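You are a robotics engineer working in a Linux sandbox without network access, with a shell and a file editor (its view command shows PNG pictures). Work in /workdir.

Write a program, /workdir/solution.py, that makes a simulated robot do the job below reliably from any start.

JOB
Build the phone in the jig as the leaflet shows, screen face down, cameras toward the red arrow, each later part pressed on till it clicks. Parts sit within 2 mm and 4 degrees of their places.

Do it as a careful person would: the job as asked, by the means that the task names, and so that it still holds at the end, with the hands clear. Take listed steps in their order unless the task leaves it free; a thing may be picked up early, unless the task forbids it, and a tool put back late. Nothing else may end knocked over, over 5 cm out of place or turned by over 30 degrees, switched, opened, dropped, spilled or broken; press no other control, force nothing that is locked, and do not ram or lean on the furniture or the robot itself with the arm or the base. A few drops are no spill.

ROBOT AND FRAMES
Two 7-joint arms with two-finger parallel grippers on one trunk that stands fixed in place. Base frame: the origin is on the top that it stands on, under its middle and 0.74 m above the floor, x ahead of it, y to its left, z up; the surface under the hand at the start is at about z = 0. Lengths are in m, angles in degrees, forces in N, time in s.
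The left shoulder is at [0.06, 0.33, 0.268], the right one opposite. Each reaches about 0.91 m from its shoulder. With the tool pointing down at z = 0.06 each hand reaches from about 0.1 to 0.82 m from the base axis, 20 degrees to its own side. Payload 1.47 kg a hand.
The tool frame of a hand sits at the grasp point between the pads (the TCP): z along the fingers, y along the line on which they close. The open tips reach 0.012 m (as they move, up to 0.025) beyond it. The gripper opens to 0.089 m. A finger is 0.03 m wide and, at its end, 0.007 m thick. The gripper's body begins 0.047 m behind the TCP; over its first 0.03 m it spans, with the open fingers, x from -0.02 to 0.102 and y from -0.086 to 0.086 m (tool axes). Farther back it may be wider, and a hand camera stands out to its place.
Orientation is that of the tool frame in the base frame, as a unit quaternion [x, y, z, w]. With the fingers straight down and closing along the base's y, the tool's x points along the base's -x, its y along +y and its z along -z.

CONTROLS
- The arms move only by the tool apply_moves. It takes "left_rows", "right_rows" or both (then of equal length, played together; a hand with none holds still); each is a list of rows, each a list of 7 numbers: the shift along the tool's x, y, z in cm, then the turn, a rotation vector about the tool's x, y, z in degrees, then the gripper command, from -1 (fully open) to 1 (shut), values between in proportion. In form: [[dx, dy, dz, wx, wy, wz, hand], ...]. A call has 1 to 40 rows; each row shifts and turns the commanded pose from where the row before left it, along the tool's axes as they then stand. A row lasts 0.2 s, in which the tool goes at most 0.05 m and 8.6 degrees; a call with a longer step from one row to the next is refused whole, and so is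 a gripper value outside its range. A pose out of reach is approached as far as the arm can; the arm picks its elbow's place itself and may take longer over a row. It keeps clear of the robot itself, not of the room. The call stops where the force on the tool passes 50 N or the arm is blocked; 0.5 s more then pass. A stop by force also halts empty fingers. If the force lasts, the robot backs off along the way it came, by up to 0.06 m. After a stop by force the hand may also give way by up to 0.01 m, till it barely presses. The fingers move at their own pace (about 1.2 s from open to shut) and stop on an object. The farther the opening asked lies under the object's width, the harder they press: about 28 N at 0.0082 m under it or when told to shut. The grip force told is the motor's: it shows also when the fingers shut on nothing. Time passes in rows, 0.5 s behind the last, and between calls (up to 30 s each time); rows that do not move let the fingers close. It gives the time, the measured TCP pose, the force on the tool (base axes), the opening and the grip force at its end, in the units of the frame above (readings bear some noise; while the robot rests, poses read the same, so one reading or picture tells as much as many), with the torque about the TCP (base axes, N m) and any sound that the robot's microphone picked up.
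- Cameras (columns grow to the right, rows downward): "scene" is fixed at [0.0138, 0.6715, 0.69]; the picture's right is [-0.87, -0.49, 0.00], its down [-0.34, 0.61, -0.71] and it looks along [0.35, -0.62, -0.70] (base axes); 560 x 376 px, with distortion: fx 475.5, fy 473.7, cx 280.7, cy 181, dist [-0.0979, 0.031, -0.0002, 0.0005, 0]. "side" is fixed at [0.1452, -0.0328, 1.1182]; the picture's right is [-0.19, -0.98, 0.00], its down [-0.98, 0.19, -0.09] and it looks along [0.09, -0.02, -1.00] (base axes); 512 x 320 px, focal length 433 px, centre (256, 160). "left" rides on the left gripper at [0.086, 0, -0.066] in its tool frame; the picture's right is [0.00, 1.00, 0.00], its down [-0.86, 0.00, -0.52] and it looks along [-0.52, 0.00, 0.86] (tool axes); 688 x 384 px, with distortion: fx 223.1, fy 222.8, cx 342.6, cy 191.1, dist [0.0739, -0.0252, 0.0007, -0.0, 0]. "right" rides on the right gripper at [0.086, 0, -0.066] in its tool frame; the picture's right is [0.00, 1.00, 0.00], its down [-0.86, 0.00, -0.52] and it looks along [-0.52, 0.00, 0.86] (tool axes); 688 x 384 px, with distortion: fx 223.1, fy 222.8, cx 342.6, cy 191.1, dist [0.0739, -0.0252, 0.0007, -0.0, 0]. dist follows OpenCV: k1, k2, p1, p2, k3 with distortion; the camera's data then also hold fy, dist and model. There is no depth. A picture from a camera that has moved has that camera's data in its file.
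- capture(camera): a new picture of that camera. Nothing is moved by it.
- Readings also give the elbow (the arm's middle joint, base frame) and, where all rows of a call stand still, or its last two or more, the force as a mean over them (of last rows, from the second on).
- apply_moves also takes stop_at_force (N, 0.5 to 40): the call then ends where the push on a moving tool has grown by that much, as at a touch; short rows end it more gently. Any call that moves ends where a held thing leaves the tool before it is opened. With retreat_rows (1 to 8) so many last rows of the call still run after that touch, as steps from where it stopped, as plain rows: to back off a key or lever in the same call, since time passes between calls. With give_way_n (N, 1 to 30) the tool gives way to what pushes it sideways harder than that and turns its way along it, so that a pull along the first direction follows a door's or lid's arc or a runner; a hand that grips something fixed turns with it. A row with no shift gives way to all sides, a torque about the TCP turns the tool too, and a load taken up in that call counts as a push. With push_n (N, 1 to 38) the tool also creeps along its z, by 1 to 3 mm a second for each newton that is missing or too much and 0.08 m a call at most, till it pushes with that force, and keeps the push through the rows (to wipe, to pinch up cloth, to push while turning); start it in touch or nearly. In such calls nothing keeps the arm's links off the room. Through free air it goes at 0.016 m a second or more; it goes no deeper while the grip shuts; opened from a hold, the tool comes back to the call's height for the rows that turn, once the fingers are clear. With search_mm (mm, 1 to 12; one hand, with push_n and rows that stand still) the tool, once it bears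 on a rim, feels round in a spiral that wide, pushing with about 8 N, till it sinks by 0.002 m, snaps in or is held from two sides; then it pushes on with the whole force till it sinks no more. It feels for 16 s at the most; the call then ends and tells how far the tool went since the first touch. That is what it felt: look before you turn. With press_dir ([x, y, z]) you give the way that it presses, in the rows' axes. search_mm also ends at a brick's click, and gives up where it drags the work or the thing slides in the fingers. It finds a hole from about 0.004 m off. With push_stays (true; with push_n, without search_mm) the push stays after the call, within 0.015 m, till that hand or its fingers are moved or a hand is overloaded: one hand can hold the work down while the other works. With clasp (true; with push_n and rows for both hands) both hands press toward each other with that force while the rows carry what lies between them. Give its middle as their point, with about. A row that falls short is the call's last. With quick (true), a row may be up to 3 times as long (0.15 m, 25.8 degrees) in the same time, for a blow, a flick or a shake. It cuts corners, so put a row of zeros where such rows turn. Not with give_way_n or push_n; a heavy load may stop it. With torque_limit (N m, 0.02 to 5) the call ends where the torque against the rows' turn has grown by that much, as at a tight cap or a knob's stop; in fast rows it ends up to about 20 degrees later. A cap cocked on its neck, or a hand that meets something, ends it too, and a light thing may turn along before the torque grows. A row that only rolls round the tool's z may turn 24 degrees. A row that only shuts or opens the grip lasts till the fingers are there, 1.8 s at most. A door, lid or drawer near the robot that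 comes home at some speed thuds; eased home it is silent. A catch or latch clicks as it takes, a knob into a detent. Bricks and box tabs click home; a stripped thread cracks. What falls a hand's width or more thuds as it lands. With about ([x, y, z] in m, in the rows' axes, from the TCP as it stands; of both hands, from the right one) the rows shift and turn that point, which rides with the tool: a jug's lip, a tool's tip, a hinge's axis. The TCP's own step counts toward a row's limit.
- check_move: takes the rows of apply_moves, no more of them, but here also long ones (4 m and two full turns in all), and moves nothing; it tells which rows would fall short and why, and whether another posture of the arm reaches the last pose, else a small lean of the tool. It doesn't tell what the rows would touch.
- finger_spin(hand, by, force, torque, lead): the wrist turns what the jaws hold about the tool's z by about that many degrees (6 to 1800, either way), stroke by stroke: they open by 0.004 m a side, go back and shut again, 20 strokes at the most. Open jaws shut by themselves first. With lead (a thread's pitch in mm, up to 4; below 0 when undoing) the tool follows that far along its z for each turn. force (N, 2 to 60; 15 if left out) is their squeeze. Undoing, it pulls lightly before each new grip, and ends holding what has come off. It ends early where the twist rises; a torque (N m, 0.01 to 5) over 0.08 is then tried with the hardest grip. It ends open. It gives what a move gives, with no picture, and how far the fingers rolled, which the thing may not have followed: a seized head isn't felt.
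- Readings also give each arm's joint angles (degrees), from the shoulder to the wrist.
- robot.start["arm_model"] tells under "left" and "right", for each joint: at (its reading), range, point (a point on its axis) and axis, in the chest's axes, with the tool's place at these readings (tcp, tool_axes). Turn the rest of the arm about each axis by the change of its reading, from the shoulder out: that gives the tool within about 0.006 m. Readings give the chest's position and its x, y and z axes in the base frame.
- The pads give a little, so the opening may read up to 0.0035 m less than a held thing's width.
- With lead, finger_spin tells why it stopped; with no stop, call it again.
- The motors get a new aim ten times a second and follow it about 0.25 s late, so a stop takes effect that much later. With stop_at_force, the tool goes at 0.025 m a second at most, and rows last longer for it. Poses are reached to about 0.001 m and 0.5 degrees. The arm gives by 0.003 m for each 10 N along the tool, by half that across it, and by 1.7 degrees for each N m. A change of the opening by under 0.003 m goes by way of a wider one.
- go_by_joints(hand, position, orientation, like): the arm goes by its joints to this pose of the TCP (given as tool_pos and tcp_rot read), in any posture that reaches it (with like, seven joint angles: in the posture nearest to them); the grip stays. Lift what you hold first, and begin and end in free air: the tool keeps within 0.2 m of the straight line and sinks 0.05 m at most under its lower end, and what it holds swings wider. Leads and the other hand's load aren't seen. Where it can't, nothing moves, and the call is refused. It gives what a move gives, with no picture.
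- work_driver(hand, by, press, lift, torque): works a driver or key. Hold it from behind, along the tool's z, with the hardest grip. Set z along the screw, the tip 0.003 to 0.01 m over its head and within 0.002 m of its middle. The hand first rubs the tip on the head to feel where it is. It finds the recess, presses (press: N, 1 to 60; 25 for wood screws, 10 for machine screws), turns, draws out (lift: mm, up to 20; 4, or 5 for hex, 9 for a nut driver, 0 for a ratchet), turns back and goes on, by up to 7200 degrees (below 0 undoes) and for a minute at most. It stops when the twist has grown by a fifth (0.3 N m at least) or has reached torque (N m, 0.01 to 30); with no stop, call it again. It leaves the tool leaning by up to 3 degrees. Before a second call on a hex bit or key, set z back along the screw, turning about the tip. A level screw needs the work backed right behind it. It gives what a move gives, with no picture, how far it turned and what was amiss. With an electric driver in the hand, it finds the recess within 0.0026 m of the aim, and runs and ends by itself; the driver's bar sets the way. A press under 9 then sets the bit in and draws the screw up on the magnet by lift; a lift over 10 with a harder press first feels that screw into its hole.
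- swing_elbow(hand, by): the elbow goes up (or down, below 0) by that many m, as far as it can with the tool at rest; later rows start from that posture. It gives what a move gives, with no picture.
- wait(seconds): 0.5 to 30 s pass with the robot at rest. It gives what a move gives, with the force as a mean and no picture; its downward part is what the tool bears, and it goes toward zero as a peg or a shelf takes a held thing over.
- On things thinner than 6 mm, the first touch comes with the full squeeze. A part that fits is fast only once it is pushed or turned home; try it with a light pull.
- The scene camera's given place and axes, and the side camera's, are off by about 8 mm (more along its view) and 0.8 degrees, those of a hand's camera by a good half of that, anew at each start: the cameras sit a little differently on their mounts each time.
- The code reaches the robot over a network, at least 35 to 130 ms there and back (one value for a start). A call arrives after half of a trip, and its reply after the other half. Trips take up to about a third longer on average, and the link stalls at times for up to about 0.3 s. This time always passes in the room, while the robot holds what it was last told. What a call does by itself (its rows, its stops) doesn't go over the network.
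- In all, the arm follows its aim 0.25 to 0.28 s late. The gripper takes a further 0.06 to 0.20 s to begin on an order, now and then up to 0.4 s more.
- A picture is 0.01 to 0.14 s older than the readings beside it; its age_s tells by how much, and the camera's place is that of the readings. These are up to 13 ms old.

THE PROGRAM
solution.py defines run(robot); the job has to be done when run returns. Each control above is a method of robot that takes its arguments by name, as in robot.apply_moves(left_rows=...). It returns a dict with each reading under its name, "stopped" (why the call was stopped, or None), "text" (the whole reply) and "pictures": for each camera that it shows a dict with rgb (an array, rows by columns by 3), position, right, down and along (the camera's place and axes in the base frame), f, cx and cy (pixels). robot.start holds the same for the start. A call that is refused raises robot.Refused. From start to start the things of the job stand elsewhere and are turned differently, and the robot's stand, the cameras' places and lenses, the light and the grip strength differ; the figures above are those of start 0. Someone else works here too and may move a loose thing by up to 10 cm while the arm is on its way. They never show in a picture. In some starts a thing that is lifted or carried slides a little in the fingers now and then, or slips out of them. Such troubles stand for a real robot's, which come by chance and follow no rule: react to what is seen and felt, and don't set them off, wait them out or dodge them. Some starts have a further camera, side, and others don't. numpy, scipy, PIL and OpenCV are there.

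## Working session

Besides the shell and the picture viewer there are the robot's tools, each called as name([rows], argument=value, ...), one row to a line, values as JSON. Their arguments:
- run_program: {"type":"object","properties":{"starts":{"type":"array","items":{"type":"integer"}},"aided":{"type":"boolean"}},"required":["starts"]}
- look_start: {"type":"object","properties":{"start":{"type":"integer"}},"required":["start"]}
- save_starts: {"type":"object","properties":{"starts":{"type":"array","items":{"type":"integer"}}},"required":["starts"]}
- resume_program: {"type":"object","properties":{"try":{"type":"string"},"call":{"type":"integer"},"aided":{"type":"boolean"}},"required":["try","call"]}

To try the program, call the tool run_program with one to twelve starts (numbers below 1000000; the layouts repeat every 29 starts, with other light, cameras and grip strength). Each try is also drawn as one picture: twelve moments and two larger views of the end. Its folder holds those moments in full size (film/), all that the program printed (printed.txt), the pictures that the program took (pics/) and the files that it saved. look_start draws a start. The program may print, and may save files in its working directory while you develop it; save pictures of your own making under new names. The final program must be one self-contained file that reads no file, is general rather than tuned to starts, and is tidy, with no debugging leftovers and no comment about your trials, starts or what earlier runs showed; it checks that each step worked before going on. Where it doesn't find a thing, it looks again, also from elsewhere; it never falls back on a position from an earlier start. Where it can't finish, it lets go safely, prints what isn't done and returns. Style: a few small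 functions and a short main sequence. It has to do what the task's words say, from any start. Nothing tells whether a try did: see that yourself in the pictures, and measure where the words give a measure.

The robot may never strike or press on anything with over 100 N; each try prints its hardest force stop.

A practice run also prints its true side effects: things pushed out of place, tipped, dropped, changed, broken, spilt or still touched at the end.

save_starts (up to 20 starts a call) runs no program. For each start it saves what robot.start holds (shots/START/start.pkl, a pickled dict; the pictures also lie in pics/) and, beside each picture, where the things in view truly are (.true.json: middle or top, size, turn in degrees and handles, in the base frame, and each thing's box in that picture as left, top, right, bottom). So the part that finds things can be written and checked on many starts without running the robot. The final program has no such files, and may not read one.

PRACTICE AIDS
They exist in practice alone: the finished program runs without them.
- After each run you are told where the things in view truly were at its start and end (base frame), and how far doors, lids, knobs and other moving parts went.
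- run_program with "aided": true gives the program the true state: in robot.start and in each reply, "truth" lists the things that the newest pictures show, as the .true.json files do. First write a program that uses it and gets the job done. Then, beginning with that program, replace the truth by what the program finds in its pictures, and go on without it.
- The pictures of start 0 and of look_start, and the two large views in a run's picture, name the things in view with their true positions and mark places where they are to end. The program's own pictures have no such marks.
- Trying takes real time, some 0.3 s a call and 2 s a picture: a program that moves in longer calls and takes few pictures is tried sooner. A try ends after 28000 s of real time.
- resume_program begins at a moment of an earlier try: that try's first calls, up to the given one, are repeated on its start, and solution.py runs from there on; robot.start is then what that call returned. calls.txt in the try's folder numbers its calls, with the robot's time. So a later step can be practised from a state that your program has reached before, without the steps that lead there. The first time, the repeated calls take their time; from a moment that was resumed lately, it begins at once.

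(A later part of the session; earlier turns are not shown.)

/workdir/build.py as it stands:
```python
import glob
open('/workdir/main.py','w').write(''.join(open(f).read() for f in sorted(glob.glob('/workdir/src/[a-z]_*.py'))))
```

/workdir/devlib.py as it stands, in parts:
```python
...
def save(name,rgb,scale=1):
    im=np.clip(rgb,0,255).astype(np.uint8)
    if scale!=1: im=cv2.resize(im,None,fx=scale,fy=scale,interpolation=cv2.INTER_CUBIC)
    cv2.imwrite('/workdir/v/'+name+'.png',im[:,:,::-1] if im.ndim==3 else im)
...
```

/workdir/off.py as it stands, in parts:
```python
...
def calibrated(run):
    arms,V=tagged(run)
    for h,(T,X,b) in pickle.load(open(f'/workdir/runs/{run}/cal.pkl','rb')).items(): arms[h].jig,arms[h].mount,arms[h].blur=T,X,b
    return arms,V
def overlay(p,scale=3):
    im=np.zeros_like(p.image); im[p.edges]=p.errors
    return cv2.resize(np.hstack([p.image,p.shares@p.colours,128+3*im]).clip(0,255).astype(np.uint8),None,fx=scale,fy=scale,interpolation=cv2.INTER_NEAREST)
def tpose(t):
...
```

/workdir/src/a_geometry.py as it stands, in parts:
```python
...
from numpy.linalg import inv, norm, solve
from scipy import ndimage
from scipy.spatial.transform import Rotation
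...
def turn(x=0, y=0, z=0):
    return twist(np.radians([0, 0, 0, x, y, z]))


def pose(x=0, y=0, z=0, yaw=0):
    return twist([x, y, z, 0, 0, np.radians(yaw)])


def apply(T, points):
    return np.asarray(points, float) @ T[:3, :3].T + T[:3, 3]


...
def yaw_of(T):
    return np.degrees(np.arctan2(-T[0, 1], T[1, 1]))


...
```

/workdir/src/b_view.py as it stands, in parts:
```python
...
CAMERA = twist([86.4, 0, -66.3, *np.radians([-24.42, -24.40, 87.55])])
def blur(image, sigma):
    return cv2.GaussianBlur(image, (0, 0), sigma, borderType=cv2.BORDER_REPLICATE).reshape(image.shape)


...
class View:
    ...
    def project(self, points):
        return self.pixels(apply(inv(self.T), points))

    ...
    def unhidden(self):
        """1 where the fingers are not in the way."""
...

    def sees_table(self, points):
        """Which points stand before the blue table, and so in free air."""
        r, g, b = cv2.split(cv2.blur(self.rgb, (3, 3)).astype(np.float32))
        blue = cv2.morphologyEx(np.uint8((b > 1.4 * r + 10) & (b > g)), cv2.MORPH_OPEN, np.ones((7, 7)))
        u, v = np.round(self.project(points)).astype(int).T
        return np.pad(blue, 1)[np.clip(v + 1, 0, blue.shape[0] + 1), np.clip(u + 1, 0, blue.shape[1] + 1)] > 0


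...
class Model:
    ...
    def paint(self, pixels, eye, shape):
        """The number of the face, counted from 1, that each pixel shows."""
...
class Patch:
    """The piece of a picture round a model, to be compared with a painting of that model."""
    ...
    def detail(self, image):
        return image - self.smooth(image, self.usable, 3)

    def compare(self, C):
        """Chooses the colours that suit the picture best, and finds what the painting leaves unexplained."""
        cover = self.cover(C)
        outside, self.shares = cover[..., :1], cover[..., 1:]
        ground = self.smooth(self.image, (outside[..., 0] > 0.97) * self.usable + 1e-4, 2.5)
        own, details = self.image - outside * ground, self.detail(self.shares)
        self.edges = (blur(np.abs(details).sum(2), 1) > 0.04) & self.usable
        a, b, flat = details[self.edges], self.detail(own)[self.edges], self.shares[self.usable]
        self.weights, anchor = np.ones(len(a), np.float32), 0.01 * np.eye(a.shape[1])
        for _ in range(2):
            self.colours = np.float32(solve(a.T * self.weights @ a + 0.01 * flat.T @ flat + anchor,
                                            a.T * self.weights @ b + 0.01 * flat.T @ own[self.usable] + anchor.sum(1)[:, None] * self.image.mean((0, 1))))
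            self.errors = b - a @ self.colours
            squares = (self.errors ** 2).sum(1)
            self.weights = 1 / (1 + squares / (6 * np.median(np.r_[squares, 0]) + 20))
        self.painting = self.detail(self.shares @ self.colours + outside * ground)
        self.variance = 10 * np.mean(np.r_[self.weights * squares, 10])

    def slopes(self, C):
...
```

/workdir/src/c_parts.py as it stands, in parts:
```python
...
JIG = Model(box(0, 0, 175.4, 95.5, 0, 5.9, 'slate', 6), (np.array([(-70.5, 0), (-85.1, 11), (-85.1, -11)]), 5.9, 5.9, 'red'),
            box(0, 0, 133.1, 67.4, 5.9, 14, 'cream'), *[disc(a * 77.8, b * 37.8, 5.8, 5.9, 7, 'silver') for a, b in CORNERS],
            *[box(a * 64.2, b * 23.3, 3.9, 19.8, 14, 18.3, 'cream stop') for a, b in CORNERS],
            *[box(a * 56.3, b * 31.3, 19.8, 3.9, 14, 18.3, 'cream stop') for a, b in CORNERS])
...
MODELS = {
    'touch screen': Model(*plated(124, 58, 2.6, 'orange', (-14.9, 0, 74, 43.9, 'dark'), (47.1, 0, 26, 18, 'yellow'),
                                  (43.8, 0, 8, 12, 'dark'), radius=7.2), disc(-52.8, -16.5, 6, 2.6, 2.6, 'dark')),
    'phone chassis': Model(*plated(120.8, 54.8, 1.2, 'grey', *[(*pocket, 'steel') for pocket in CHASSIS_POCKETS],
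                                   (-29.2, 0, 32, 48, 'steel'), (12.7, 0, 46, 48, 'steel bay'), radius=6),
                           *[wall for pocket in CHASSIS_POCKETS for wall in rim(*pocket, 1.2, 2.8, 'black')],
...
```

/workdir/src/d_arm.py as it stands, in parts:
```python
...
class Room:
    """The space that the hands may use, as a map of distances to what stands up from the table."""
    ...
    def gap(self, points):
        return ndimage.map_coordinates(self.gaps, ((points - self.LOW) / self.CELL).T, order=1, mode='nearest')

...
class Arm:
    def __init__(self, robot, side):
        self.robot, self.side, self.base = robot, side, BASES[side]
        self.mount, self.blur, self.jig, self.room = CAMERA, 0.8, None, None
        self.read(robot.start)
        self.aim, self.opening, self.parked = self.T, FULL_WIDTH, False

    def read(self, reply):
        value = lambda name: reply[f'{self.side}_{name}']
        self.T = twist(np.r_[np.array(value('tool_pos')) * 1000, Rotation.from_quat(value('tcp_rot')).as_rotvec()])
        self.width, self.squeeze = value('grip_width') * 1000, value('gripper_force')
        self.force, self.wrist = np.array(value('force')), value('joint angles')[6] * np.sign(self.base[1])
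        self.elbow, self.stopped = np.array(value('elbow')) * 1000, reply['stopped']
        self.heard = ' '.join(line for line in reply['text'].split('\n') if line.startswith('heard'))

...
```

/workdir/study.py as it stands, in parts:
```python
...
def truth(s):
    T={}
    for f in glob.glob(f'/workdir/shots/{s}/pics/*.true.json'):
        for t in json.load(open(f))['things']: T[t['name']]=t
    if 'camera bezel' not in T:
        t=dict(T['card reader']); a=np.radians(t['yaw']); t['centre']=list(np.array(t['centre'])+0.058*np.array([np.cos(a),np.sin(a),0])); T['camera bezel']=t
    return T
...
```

```bash
cd /workdir; export OMP_NUM_THREADS=1 OPENBLAS_NUM_THREADS=1; python - <<'E'
f='src/a_geometry.py'; s=open(f).read()
s=s.replace("from scipy import ndimage","from scipy import fft, ndimage")
open(f,'w').write(s)
f='src/b_view.py'; s=open(f).read()
s=s.replace("""    def sees_table(self""","""    def light(self):
        \"\"\"What white looks like at each pixel: the camera's cast times the brightness round about.\"\"\"
        small = [cv2.resize(np.float32(image), None, fx=1 / 8, fy=1 / 8, interpolation=cv2.INTER_AREA)
                 for image in ((self.rgb / self.arm.cast).max(2) * self.unhidden(), self.unhidden())]
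        level = blur(small[0], 4.5) / (blur(small[1], 4.5) + 1e-6) + 1
        return cv2.resize(level, self.rgb.shape[1::-1])[..., None] * np.float32(self.arm.cast)

    def sees_table(self""")
s=s.replace("        own, details = self.image","        own, details = self.image").replace("""        self.painting = self.detail(self.shares @ self.colours + outside * ground)
""","""        self.painting = self.detail(self.shares @ self.colours + outside * ground)
        self.contrast = self.painting[self.edges] + self.errors
""")
open(f,'w').write(s)
f='src/d_arm.py'; s=open(f).read()
s=s.replace("self.mount, self.blur, self.jig, self.room = CAMERA, 0.8, None, None","self.mount, self.blur, self.cast, self.jig, self.room = CAMERA, 0.8, np.ones(3), None, None")
open(f,'w').write(s)
f='off.py'; s=open(f).read()
s=s.replace("arms[h].blur=T,X,b\n","""arms[h].blur=T,X,b
    for a in arms.values():
        ps=[Patch(JIG,v,a.jig,2) for v in V if v.tag=='jig' and v.arm is a]; [p.compare(inv(p.view.T)@a.jig) for p in ps]
        c=np.median([p.colours[JIG.shades.index(('cream',2,True))-1] for p in ps],0); c=c/[1,.98,.87]; a.cast=c/c.mean()
""")
open(f,'w').write(s)
E
cat >> src/c_parts.py <<'E'

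COLOURS = {  # per cent of the brightness round about
    'black': (30, 30, 30), 'dark': (47, 46, 44), 'lens': (28, 29, 31), 'slate': (42, 45, 48), 'steel': (78, 80, 79),
    'steel bay': (100, 101, 98), 'grey': (119, 121, 116), 'silver': (112, 114, 110), 'white': (137, 135, 123),
    'cream': (106, 104, 92), 'cream stop': (106, 104, 92), 'red': (95, 36, 34), 'orange': (125, 85, 52),
    'yellow': (188, 150, 70), 'gold': (115, 98, 47), 'green': (50, 79, 58), 'moss': (50, 70, 54), 'jade': (52, 102, 89),
    'blue': (27, 51, 89), 'navy': (38, 45, 69), 'navy leg': (38, 45, 69)}
UPRIGHT, UPSIDE_DOWN, ON_SIDE, ON_END = turn(), turn(x=180), turn(y=90), turn(x=90)


@dataclass(eq=False)
class Part:
    name: str
    model: Model
    symmetry: int = 1  # how many turns about its z look alike; 0 for a round part

    def attitudes(self):
        """The ways it can lie."""
        if self.model.size.max() > 18:
            return [UPRIGHT]
        return [UPRIGHT, ON_SIDE] + [UPSIDE_DOWN] * (self.symmetry > 0) + [ON_END] * (self.symmetry in (1, 2))


SYM = {'selfie camera': 4, 'earpiece': 2, 'vibration motor': 0, 'loudspeaker': 2, 'zoom camera': 4, 'wide camera': 4, 'card reader': 2,
       'chip shield': 2, 'speaker cover': 2, 'camera bezel': 2}
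PARTS = [Part(name, model, SYM.get(name, 1)) for name, model in MODELS.items()]
E
cat > src/c_search.py <<'E'

# ---------------------------------------------------------------- finding things in pictures

def tones(colours):
    """Brightness and two hues, each in units of how much it varies with the light."""
    axes = np.float32([[1 / 3, 1 / 3, 1 / 3], [0.7, 0, -0.7], [-0.4, 0.8, -0.4]]) / np.float32([[0.4], [0.14], [0.1]])
    return np.log(np.maximum(np.float32(colours), 0) + 10) @ axes.T


def edge_field(image):
    """The directions of the edges, as doubled angles, weak edges counting nearly like strong ones."""
    gx, gy = (cv2.Sobel(np.log(np.maximum(image, 0) + 25), -1, 1 - axis, axis) / 8 for axis in (0, 1))
    field = np.stack([(gx * gx - gy * gy).sum(2), (2 * gx * gy).sum(2)])
    strength = np.hypot(*field)
    return field / (0.5 * strength + blur(strength, 1.5) + 0.002)


class Sheet:
    """What pictures show of a level plane round the pose given, ready to be matched with templates."""

    def __init__(self, views, frame, size, grain):
        self.frame, self.grain = frame, grain
        self.shape = tuple(fft.next_fast_len(int(side / grain), real=True) for side in size[::-1])
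        points = self.places(*np.indices(self.shape)[::-1])
        layers = 0
        for view in views:
            pixels = np.float32(view.project(points))
            step = grain * view.focal[0] / view.T[2, 3]
            image = cv2.remap(blur(100 * view.rgb / view.light(), max(0.3, 0.45 * step)), pixels, None, cv2.INTER_LINEAR)
            seen = cv2.erode(cv2.remap(view.unhidden(), pixels, None, cv2.INTER_NEAREST), np.ones((5, 5)))
            tone = tones(image).transpose(2, 0, 1)
            layers = layers + seen * np.concatenate([edge_field(image), tone, [(tone ** 2).sum(0), seen]]) / len(views)
        self.spectra = fft.rfft2(layers)

    def places(self, column, row):
        return apply(self.frame, np.stack([column - self.shape[1] / 2, row - self.shape[0] / 2, 0 * row], -1) * self.grain)


def template(model, T, grain):
    """The model seen from above, as weights for the layers of a sheet."""
    points = apply(T, model.points)[:, :2] / grain
    half = int(np.abs(points).max()) + 4
    faces = model.paint((points + half + 0.5) * 4 - 0.5, T[2, :3] * 1e5, (8 * half + 4,) * 2)
    paints = [COLOURS.get(shade and shade[0]) for shade in model.shades]
    table = np.float32([(*paint, 1) if paint else (90, 40, 150, 0) for paint in paints])[np.r_[0, model.shade]]
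    image = blur(cv2.resize(table[faces], (2 * half + 1,) * 2, interpolation=cv2.INTER_AREA), 0.7)
    edges, weight, tone = edge_field(image[..., :3]), image[..., 3] ** 8, tones(image[..., :3]).transpose(2, 0, 1)
    weight = weight / weight.sum()
    return np.concatenate([edges / (edges ** 2).sum(), -2 * tone * weight, [weight, weight * (tone ** 2).sum(0)]]), half


def resting(model, attitude):
    """The pose of the model in that attitude with the middle of its top at the origin."""
    points = apply(attitude, model.points)
    return pose(*-(points.min(0) + points.max(0))[:2] / 2, -points[:, 2].max()) @ attitude


def match(part, attitude, sheets, count=3):
    """The likeliest poses of the part with its top in one of the sheets, as (score, pose)."""
    model, shape, grain = part.model, sheets[0].shape, sheets[0].grain
    span = 180 if attitude[2, 2] ** 2 < 0.5 else 360 / (part.symmetry or 360)
    yaws = np.linspace(0, span, int(np.radians(span) * norm(model.size[:2]) / (5 * grain)) + 1, endpoint=False)
    best, best_yaw = np.zeros((2, len(sheets), *shape), np.float32)
    for yaw in yaws:
        layers, half = template(model, pose(yaw=yaw) @ resting(model, attitude), grain)
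        spectra = fft.rfft2(layers[:, ::-1, ::-1], shape)
        for k, sheet in enumerate(sheets):
            products = sheet.spectra * spectra
            edges, tint = fft.irfft2([products[:2].sum(0), products[2:].sum(0)], shape)
            score = np.roll(edges / (1 + np.maximum(tint, 0) / 5), (-half, -half), (0, 1))
            best_yaw[k][score > best[k]] = yaw
            np.maximum(best[k], score, out=best[k])
    found = []
    for sheet, scores, angles in zip(sheets, best, best_yaw):
        rows, columns = np.nonzero((scores == cv2.dilate(scores, np.ones((9, 9)))) & (scores > 0.1))
        for k in np.argsort(-scores[rows, columns])[:count]:
            at = rows[k], columns[k]
            T = pose(*sheet.places(*at[::-1]), yaw_of(sheet.frame) + angles[at]) @ resting(model, attitude)
            found.append((scores[at], T))
    return sorted(found, key=lambda item: -item[0])


def grain_for(part):
    return 1 if part.model.size.max() < 30 else 1.6 if part.model.size.max() < 60 else 2.4
E
python build.py; cat > t21.py <<'E'
from off import *
import os,study
for run in sorted(os.path.basename(r) for r in glob.glob('runs/02[01]_*'))[int(sys.argv[1])::2]:
    arms,V=calibrated(run); S=[v for v in V if v.tag=='survey']; t=time.time(); Tr={**study.truth(int(run.split('start')[1])),**S[-1].truth}
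    room=Room(arms['left'].jig[0,3]+110,[v for v in V if v.tag=='high'])
    sheets={g:[Sheet([v],pose(*v.T[:2,3],11,yaw_of(v.tool)),(380,560),g) for v in S] for g in (1,1.6,2.4)}; out=[]
    for p in PARTS:
        c=[(s,apply(T,p.model.middle),i) for i,A in enumerate(p.attitudes()) for s,T in match(p,A,sheets[grain_for(p)])]; c.sort(key=lambda c:-c[0]); K=[]
        for s,x,i in c:
            if room.gap(np.array([[x[0],x[1],60]]))[0]>5 and all(norm((x-y)[:2])>15 for _,y,_ in K): K.append((s,x,i))
        g=np.array(Tr[p.name]['centre'])*1000; r=[k for k,(s,x,i) in enumerate(K) if norm((x-g)[:2])<12]; w=[k for k in range(len(K)) if k not in r][:1]
        out.append('%s:%s %d/%d'%(p.name.split()[0][:4]+p.name[-1],r[0] if r else '-',100*K[r[0]][0] if r else 0,100*K[w[0]][0] if w else 0))
    print(run[9:],' '.join(out),'%.0fs'%(time.time()-t),flush=True)
E
(python t21.py 0 > o0.txt 2>&1 & python t21.py 1 > o1.txt 2>&1; wait); cat o0.txt o1.txt
```

```text
0 toucn:- 0/0 phons:- 0/0 selfa:- 0/0 earpe:- 0/0 headt:- 0/0 portd:- 0/0 vibrr:- 0/0 loudr:- 0/10 maind:- 0/0 zooma:- 0/0 widea:- 0/0 cardr:- 0/0 chipd:- 0/0 poucy:- 0/0 spear:- 0/0 boarr:- 0/0 backl:- 0/0 camel:- 0/0 49s
24 toucn:- 0/0 phons:- 0/0 selfa:- 0/0 earpe:- 0/0 headt:- 0/0 portd:- 0/0 vibrr:- 0/0 loudr:- 0/0 maind:- 0/0 zooma:- 0/0 widea:- 0/0 cardr:- 0/0 chipd:- 0/0 poucy:- 0/0 spear:- 0/0 boarr:- 0/0 backl:- 0/0 camel:- 0/0 43s
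1 toucn:- 0/0 phons:- 0/0 selfa:- 0/0 earpe:- 0/0 headt:- 0/0 portd:- 0/0 vibrr:- 0/0 loudr:- 0/0 maind:- 0/0 zooma:- 0/0 widea:- 0/0 cardr:- 0/0 chipd:- 0/0 poucy:- 0/0 spear:- 0/0 boarr:- 0/0 backl:- 0/0 camel:- 0/0 45s
16 toucn:- 0/0 phons:- 0/0 selfa:- 0/0 earpe:- 0/0 headt:- 0/0 portd:- 0/0 vibrr:- 0/0 loudr:- 0/0 maind:- 0/0 zooma:- 0/0 widea:- 0/0 cardr:- 0/0 chipd:- 0/0 poucy:- 0/0 spear:- 0/0 boarr:- 0/0 backl:- 0/0 camel:- 0/0 48s
2 toucn:- 0/0 phons:- 0/0 selfa:- 0/0 earpe:- 0/0 headt:- 0/0 portd:- 0/0 vibrr:- 0/0 loudr:- 0/0 maind:- 0/0 zooma:- 0/0 widea:- 0/0 cardr:- 0/0 chipd:- 0/0 poucy:- 0/0 spear:- 0/0 boarr:- 0/0 backl:- 0/0 camel:- 0/0 46s
26 toucn:- 0/0 phons:- 0/0 selfa:- 0/0 earpe:- 0/0 headt:- 0/0 portd:- 0/0 vibrr:- 0/0 loudr:- 0/0 maind:- 0/0 zooma:- 0/0 widea:- 0/0 cardr:- 0/0 chipd:- 0/0 poucy:- 0/0 spear:- 0/0 boarr:- 0/0 backl:- 0/0 camel:- 0/0 49s
3 toucn:- 0/0 phons:- 0/0 selfa:- 0/0 earpe:- 0/0 headt:- 0/0 portd:- 0/0 vibrr:- 0/0 loudr:- 0/0 maind:- 0/0 zooma:- 0/0 widea:- 0/0 cardr:- 0/0 chipd:- 0/0 poucy:- 0/0 spear:- 0/0 boarr:- 0/0 backl:- 0/0 camel:- 0/0 53s
19 toucn:- 0/0 phons:- 0/0 selfa:- 0/0 earpe:- 0/0 headt:- 0/0 portd:- 0/0 vibrr:- 0/0 loudr:- 0/0 maind:- 0/0 zooma:- 0/0 widea:- 0/0 cardr:- 0/0 chipd:- 0/0 poucy:- 0/0 spear:- 0/0 boarr:- 0/0 backl:- 0/0 camel:- 0/0 48s
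6 toucn:- 0/0 phons:- 0/0 selfa:- 0/0 earpe:- 0/0 headt:- 0/0 portd:- 0/0 vibrr:- 0/0 loudr:- 0/0 maind:- 0/0 zooma:- 0/0 widea:- 0/0 cardr:- 0/0 chipd:- 0/0 poucy:- 0/0 spear:- 0/0 boarr:- 0/0 backl:- 0/0 camel:- 0/0 43s
14 toucn:- 0/0 phons:- 0/0 selfa:- 0/0 earpe:- 0/0 headt:- 0/0 portd:- 0/0 vibrr:- 0/0 loudr:- 0/0 maind:- 0/0 zooma:- 0/0 widea:- 0/0 cardr:- 0/0 chipd:- 0/0 poucy:- 0/0 spear:- 0/0 boarr:- 0/0 backl:- 0/0 camel:- 0/0 44s
Traceback (most recent call last):
  File "/workdir/t21.py", line 11, in <module>
    g=np.array(Tr[p.name]['centre'])*1000; r=[k for k,(s,x,i) in enumerate(K) if norm((x-g)[:2])<12]; w=[k for k in range(len(K)) if k not in r][:1]
               ~~^^^^^^^^
KeyError: 'back shell'
```

```bash
cd /workdir; export OMP_NUM_THREADS=1 OPENBLAS_NUM_THREADS=1; cat > t22.py <<'E'
from off import *
arms,V=calibrated('020_start0'); S=[v for v in V if v.tag=='survey']; v=S[0]
sh=Sheet([v],pose(*v.T[:2,3],11,yaw_of(v.tool)),(380,560),1); L=fft.irfft2(sh.spectra,sh.shape); print(L.dtype,L.min((1,2)),L.max((1,2)))
t,h=template(MODELS['loudspeaker'],resting(MODELS['loudspeaker'],UPRIGHT),1); print(t.min((1,2)),t.max((1,2)),t.sum((1,2)))
devlib.save('a',np.hstack([np.dstack([128+120*L[0],128+120*L[1],L[6]*128]),np.dstack([L[2]*20,128+20*L[3],128+20*L[4]])]))
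E
python t22.py
```

```text
float32 [-0.77 -0.82 -0.   -1.46 -2.54 -0.   -0.  ] [ 0.83  0.8   6.79  1.84  1.92 50.42  1.  ]
[-0.01 -0.01 -0.14 -0.   -0.    0.    0.  ] [ 0.01  0.01 -0.    0.    0.01  0.01  0.86] [ -0.22  -0.   -22.6    0.03   0.05   1.   128.72]
```

View /workdir/v/a.png

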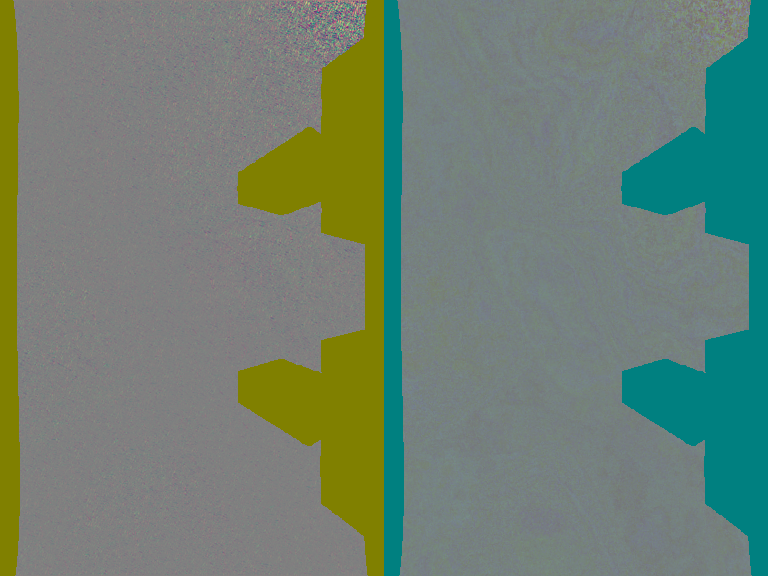

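```bash
cd /workdir; cat src/a_geometry.py src/b_view.py
```

```text
"""Builds the phone of the leaflet in its jig.

Lengths are in mm and angles in degrees; poses are 4 x 4 matrices. Parts are found by matching
painted models to the pictures of the hand cameras, are held between the corners of the leaning
fingers and are set into their pockets by feel.
"""
from dataclasses import dataclass
from itertools import product

import cv2
import numpy as np
from numpy.linalg import inv, norm, solve
from scipy import fft, ndimage
from scipy.spatial.transform import Rotation

cv2.setNumThreads(1)


class Trouble(Exception):
    """A step did not work."""


# ---------------------------------------------------------------- geometry

def twist(v):
    """The pose made of the shift v[:3] and the rotation vector v[3:] (radians)."""
    T = np.eye(4)
    T[:3, :3], T[:3, 3] = cv2.Rodrigues(np.array(v[3:], float))[0], v[:3]
    return T


def untwist(T):
    return np.r_[T[:3, 3], Rotation.from_matrix(T[:3, :3]).as_rotvec()]


def turn(x=0, y=0, z=0):
    return twist(np.radians([0, 0, 0, x, y, z]))


def pose(x=0, y=0, z=0, yaw=0):
    return twist([x, y, z, 0, 0, np.radians(yaw)])


def apply(T, points):
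    return np.asarray(points, float) @ T[:3, :3].T + T[:3, 3]


def raised(T, dz):
    return pose(z=dz) @ T


def moved_to(T, position):
    return pose(*(position - T[:3, 3])) @ T


def yaw_of(T):
    return np.degrees(np.arctan2(-T[0, 1], T[1, 1]))


def angle_between(A, B):
    return np.degrees(norm(untwist(inv(A) @ B)[3:]))


def distance(A, B):
    return norm(A[:3, 3] - B[:3, 3])


def wrap(angle):
    return (angle + 180) % 360 - 180


def unit(angle):
    return np.array([np.cos(np.radians(angle)), np.sin(np.radians(angle)), 0])


def hand(x, y, z, heading, lean=0):
    """The tool pointing down; a lean brings the camera over the fingertips."""
    return pose(x, y, z, heading) @ turn(y=180 + lean)


# ---------------------------------------------------------------- pictures

CAMERA = twist([86.4, 0, -66.3, *np.radians([-24.42, -24.40, 87.55])])


def blur(image, sigma):
    return cv2.GaussianBlur(image, (0, 0), sigma, borderType=cv2.BORDER_REPLICATE).reshape(image.shape)


def tip_depth(width):
    """How far the fingertips reach beyond the tool's origin at this opening."""
    return np.sqrt(55 ** 2 - (width / 2 - 9) ** 2) - 29.8


class View:
    """A picture of a hand camera, with the pose of that hand."""

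    def __init__(self, picture, arm):
        self.rgb, self.arm, self.width, self.tool = picture['rgb'], arm, arm.width, arm.T.copy()
        axes = Rotation.from_matrix(np.array([picture['right'], picture['down'], picture['along']]).T)
        self.tool[:3, :3] = axes.as_matrix() @ CAMERA[:3, :3].T  # read more finely than the tool's own axes
        self.focal = np.array([picture['f'], picture.get('fy', picture['f'])])
        self.centre = np.array([picture['cx'], picture['cy']])
        self.dist = np.array(picture.get('dist', np.zeros(5)), float)

    @property
    def T(self):
        return self.tool @ self.arm.mount

    def pixels(self, points):
        """Where points, given in the camera's frame, show."""
        x, y = (np.clip(points[..., i] / np.maximum(points[..., 2], 1), -1.9, 1.9) for i in (0, 1))
        r2, (k1, k2, p1, p2, k3) = np.minimum(x * x + y * y, 3.6), self.dist
        k = 1 + r2 * (k1 + r2 * (k2 + r2 * k3))
        u, v = x * k + 2 * p1 * x * y + p2 * (r2 + 2 * x * x), y * k + p1 * (r2 + 2 * y * y) + 2 * p2 * x * y
        return np.stack([u, v], -1) * self.focal + self.centre

    def project(self, points):
        return self.pixels(apply(inv(self.T), points))

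    def rays(self, pixels):
        matrix = np.vstack([np.c_[np.diag(self.focal), self.centre], [0, 0, 1]])
        flat = cv2.undistortPoints(np.array(pixels, float).reshape(-1, 1, 2), matrix, self.dist)[:, 0]
        return np.c_[flat, np.ones(len(flat))]

    def sight(self, point):
        return (self.T[:3, 3] - point) / norm(self.T[:3, 3] - point)

    def unhidden(self):
        """1 where the fingers are not in the way."""
        mask, gap = np.ones(self.rgb.shape[:2], np.float32), self.width / 2
        for side in (1, -1):
            for ys, zs in (((gap - 0.5, gap + 13), (-35, 0.5)), ((max(gap - 25, 0), gap + 30), (-70, -40))):
                corners = [(x, side * y, tip_depth(self.width) + z) for x, y, z in product((-16, 16), ys, zs)]
                hull = cv2.convexHull(self.pixels(apply(inv(self.arm.mount), corners)).round().astype(np.int32))
                cv2.fillConvexPoly(mask, hull, 0)
        return mask

    def light(self):
        """What white looks like at each pixel: the camera's cast times the brightness round about."""
        small = [cv2.resize(np.float32(image), None, fx=1 / 8, fy=1 / 8, interpolation=cv2.INTER_AREA)
                 for image in ((self.rgb / self.arm.cast).max(2) * self.unhidden(), self.unhidden())]
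        level = blur(small[0], 4.5) / (blur(small[1], 4.5) + 1e-6) + 1
        return cv2.resize(level, self.rgb.shape[1::-1])[..., None] * np.float32(self.arm.cast)

    def sees_table(self, points):
        """Which points stand before the blue table, and so in free air."""
        r, g, b = cv2.split(cv2.blur(self.rgb, (3, 3)).astype(np.float32))
        blue = cv2.morphologyEx(np.uint8((b > 1.4 * r + 10) & (b > g)), cv2.MORPH_OPEN, np.ones((7, 7)))
        u, v = np.round(self.project(points)).astype(int).T
        return np.pad(blue, 1)[np.clip(v + 1, 0, blue.shape[0] + 1), np.clip(u + 1, 0, blue.shape[1] + 1)] > 0


# ---------------------------------------------------------------- painted models

def box(x, y, length, width, bottom, top, colour, radius=0):
    """An upright prism: its outline, two levels and a colour. With no height it is a printed patch."""
    angles = np.linspace(0, 90, 5) if radius else [0]
    outline = [(np.array([x + sx * (length / 2 - radius), y + sy * (width / 2 - radius)]) + radius * unit(90 * k + a)[:2])
               for k, (sx, sy) in enumerate([(1, 1), (-1, 1), (-1, -1), (1, -1)]) for a in angles]
    return np.array(outline), bottom, top, colour


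def disc(x, y, diameter, bottom, top, colour):
    return box(x, y, diameter, diameter, bottom, top, colour, diameter / 2)


def prism_faces(outline, bottom, top):
    """Corners and outward normal of each face."""
    low, high = (np.c_[outline, np.full(len(outline), z)] for z in (bottom, top))
    yield high, np.array([0, 0, 1.])
    if top > bottom:
        yield low, np.array([0, 0, -1.])
        for a, b in zip(range(len(low)), np.roll(range(len(low)), -1)):
            if norm(low[b] - low[a]) > 0.01:
                yield np.array([low[a], low[b], high[b], high[a]]), np.cross(low[b] - low[a], [0, 0, 1]) / norm(low[b] - low[a])


class Model:
    """Prisms, listed from the bottom up. Faces of one colour that look the same way share a shade;
    shade 0 is the background, which also shows through patches without colour."""

    def __init__(self, *prisms):
        self.shades, faces = [None], []
        for k, (outline, bottom, top, colour) in enumerate(prisms):
            for corners, normal in prism_faces(outline, bottom, top):
                axis = np.argmax(np.abs(normal))
                shade = colour and (colour, axis, normal[axis] > 0)
                self.shades += [shade] * (shade not in self.shades)
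                rim = np.vstack([np.linspace(a, b, int(norm(b - a) / 15) + 1, endpoint=False)
                                 for a, b in zip(corners, np.roll(corners, -1, 0))])
                faces.append((rim, normal, normal @ corners[0], self.shades.index(shade), k))
        rims, *rest = zip(*faces)
        self.points, self.ends = np.vstack(rims), np.cumsum([0] + [len(rim) for rim in rims])
        self.normals, self.offsets, self.shade, self.owner = map(np.array, rest)
        self.spans = np.array([[*outline.min(0), bottom, *outline.max(0), top] for outline, bottom, top, _ in prisms])
        self.size = np.ptp(self.points, axis=0)
        self.middle = self.points.min(0) + self.size / 2

    def paint(self, pixels, eye, shape):
        """The number of the face, counted from 1, that each pixel shows."""
        low, high = self.spans[:, :3], self.spans[:, 3:]
        level = low[:, 2] if eye[2] > 0 else -high[:, 2]
        nearness = np.where(high[:, 2] > low[:, 2], -norm((np.clip(eye, low, high) - eye)[:, :2], axis=1), -1e5)
        order = np.lexsort((np.abs(self.normals[:, 2]), self.owner, nearness[self.owner], level[self.owner]))
        image, pixels = np.zeros(shape, np.uint16), np.round(pixels * 16).astype(np.int32)
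        for k in order[(self.normals @ eye > self.offsets)[order]]:
            cv2.fillPoly(image, [pixels[self.ends[k]:self.ends[k + 1]]], int(k) + 1, cv2.LINE_8, 4)
        return image


class Patch:
    """The piece of a picture round a model, to be compared with a painting of that model."""
    FINE = 4

    def __init__(self, model, view, T, coarse=1, soft=0.5):
        self.model, self.view, self.soft = model, view, soft
        pixels, frame = view.project(apply(T, model.points)), np.array(view.rgb.shape[1::-1])
        self.step = step = int(coarse * np.ceil(np.sqrt(np.prod(np.ptp(pixels, axis=0)) + 1) / 220))
        self.corner = np.clip(pixels.min(0) - 8 * step, 0, frame - 5 * step).astype(int)
        (left, top), (w, h) = self.corner, np.clip((np.minimum(pixels.max(0) + 8 * step, frame) - self.corner) // step, 4, None).astype(int)
        crop = lambda image: cv2.resize(np.float32(image[top:top + h * step, left:left + w * step]), (w, h), interpolation=cv2.INTER_AREA)
        self.image = blur(crop(view.rgb), soft)
        self.usable = cv2.erode(crop(view.unhidden()), np.ones((3, 3))) > 0.99
        self.cells = np.arange(h * self.FINE)[:, None] // self.FINE * w + np.arange(w * self.FINE) // self.FINE
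        self.rays = view.rays(np.dstack(np.meshgrid(range(w), range(h))) * step + self.corner + (step - 1) / 2).reshape(h, w, 3)

    def cover(self, C):
        """The share that each shade has of each pixel; C is the model's pose in the camera's frame."""
        model, count = self.model, len(self.model.shades)
        pixels = (self.view.pixels(apply(C, model.points)) - self.corner + 0.5) * self.FINE / self.step - 0.5
        self.faces = model.paint(pixels, inv(C)[:3, 3], self.cells.shape)
        cover = np.bincount((self.cells * count + np.r_[0, model.shade][self.faces]).ravel(), minlength=self.usable.size * count)
        cover = cover.reshape(*self.usable.shape, count).astype(np.float32) / self.FINE ** 2
        return blur(cover, np.hypot(self.view.arm.blur / self.step, self.soft))

    def smooth(self, image, weight, sigma):
        weight = np.float32(weight)[..., None]
        return blur(image * weight, sigma) / (blur(weight, sigma) + 1e-9)

    def detail(self, image):
        return image - self.smooth(image, self.usable, 3)

    def compare(self, C):
        """Chooses the colours that suit the picture best, and finds what the painting leaves unexplained."""
        cover = self.cover(C)
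        outside, self.shares = cover[..., :1], cover[..., 1:]
        ground = self.smooth(self.image, (outside[..., 0] > 0.97) * self.usable + 1e-4, 2.5)
        own, details = self.image - outside * ground, self.detail(self.shares)
        self.edges = (blur(np.abs(details).sum(2), 1) > 0.04) & self.usable
        a, b, flat = details[self.edges], self.detail(own)[self.edges], self.shares[self.usable]
        self.weights, anchor = np.ones(len(a), np.float32), 0.01 * np.eye(a.shape[1])
        for _ in range(2):
            self.colours = np.float32(solve(a.T * self.weights @ a + 0.01 * flat.T @ flat + anchor,
                                            a.T * self.weights @ b + 0.01 * flat.T @ own[self.usable] + anchor.sum(1)[:, None] * self.image.mean((0, 1))))
            self.errors = b - a @ self.colours
            squares = (self.errors ** 2).sum(1)
            self.weights = 1 / (1 + squares / (6 * np.median(np.r_[squares, 0]) + 20))
        self.painting = self.detail(self.shares @ self.colours + outside * ground)
        self.contrast = self.painting[self.edges] + self.errors
        self.variance = 10 * np.mean(np.r_[self.weights * squares, 10])

    def slopes(self, C):
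        """How the painting changes with a small twist of the model in its own frame."""
        model, back = self.model, inv(C)
        eye, ways, faces = back[:3, 3], self.rays @ back[:3, :3].T, self.faces[2::self.FINE, 2::self.FINE].astype(int) - 1
        depth = (model.offsets[faces] - model.normals[faces] @ eye) / np.minimum((model.normals[faces] * ways).sum(2), -1e-3)
        farthest = apply(C, model.points)[:, 2].max()
        depth = cv2.erode(np.where(faces < 0, farthest, np.minimum(depth, farthest)), np.ones((3, 3)))
        depth = np.where(depth < farthest, depth, cv2.erode(depth, np.ones((7, 7))))[self.edges, None]
        points, rays, slopes = eye + ways[self.edges] * depth, self.rays[self.edges], 0
        for axis in (0, 1):
            flow = (C[axis, :3] - rays[:, axis, None] * C[2, :3]) * self.view.focal[axis] / self.step / np.maximum(depth, 10)
            gradient = cv2.Sobel(self.painting, -1, 1 - axis, axis, ksize=1)[self.edges] / 2
            slopes = slopes - gradient[:, :, None] * np.c_[flow, np.cross(points, flow)][:, None]
        return slopes

    def equations(self, T):
        C = inv(self.view.T) @ T
        self.compare(C)
        slopes = self.slopes(C)
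        weighted = (slopes * self.weights[:, None, None]).reshape(-1, 6).T / self.variance
        return weighted @ slopes.reshape(-1, 6), weighted @ self.errors.ravel()


def adjoint(T):
    return np.block([[T[:3, :3], np.cross(T[:3, 3], T[:3, :3], axis=0)], [np.zeros((3, 3)), T[:3, :3]]])


def fit(model, views, T, spread, stages=((1, 1.2, 4), (1, 0.5, 4)), mount_spread=None):
    """The pose near T at which the model explains the pictures best; spread tells how far it may be off
    along and about its own axes. With mount_spread the camera's place on the hand is fitted as well."""
    arm, first, first_mount = views[0].arm, T, views[0].arm.mount
    stiffness = 1 / (np.r_[spread, mount_spread or [1e-4] * 6] * np.tile(np.repeat([1, np.pi / 180], 3), 2)) ** 2
    for coarse, soft, rounds in stages:
        patches = [Patch(model, view, T, coarse, soft) for view in views]
        for _ in range(rounds):
            H, g = np.diag(stiffness), -stiffness * np.r_[untwist(inv(first) @ T), untwist(inv(first_mount) @ arm.mount)]
            for patch in patches:
                own, pull = patch.equations(T)
                link = np.hstack([np.eye(6), -adjoint(inv(T) @ patch.view.T)])
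                H, g = H + link.T @ own @ link, g + link.T @ pull
            change = solve(H, g)
            T = T @ twist(change[:6])
            if mount_spread:
                arm.mount = arm.mount @ twist(change[6:])
    return T, patches
```

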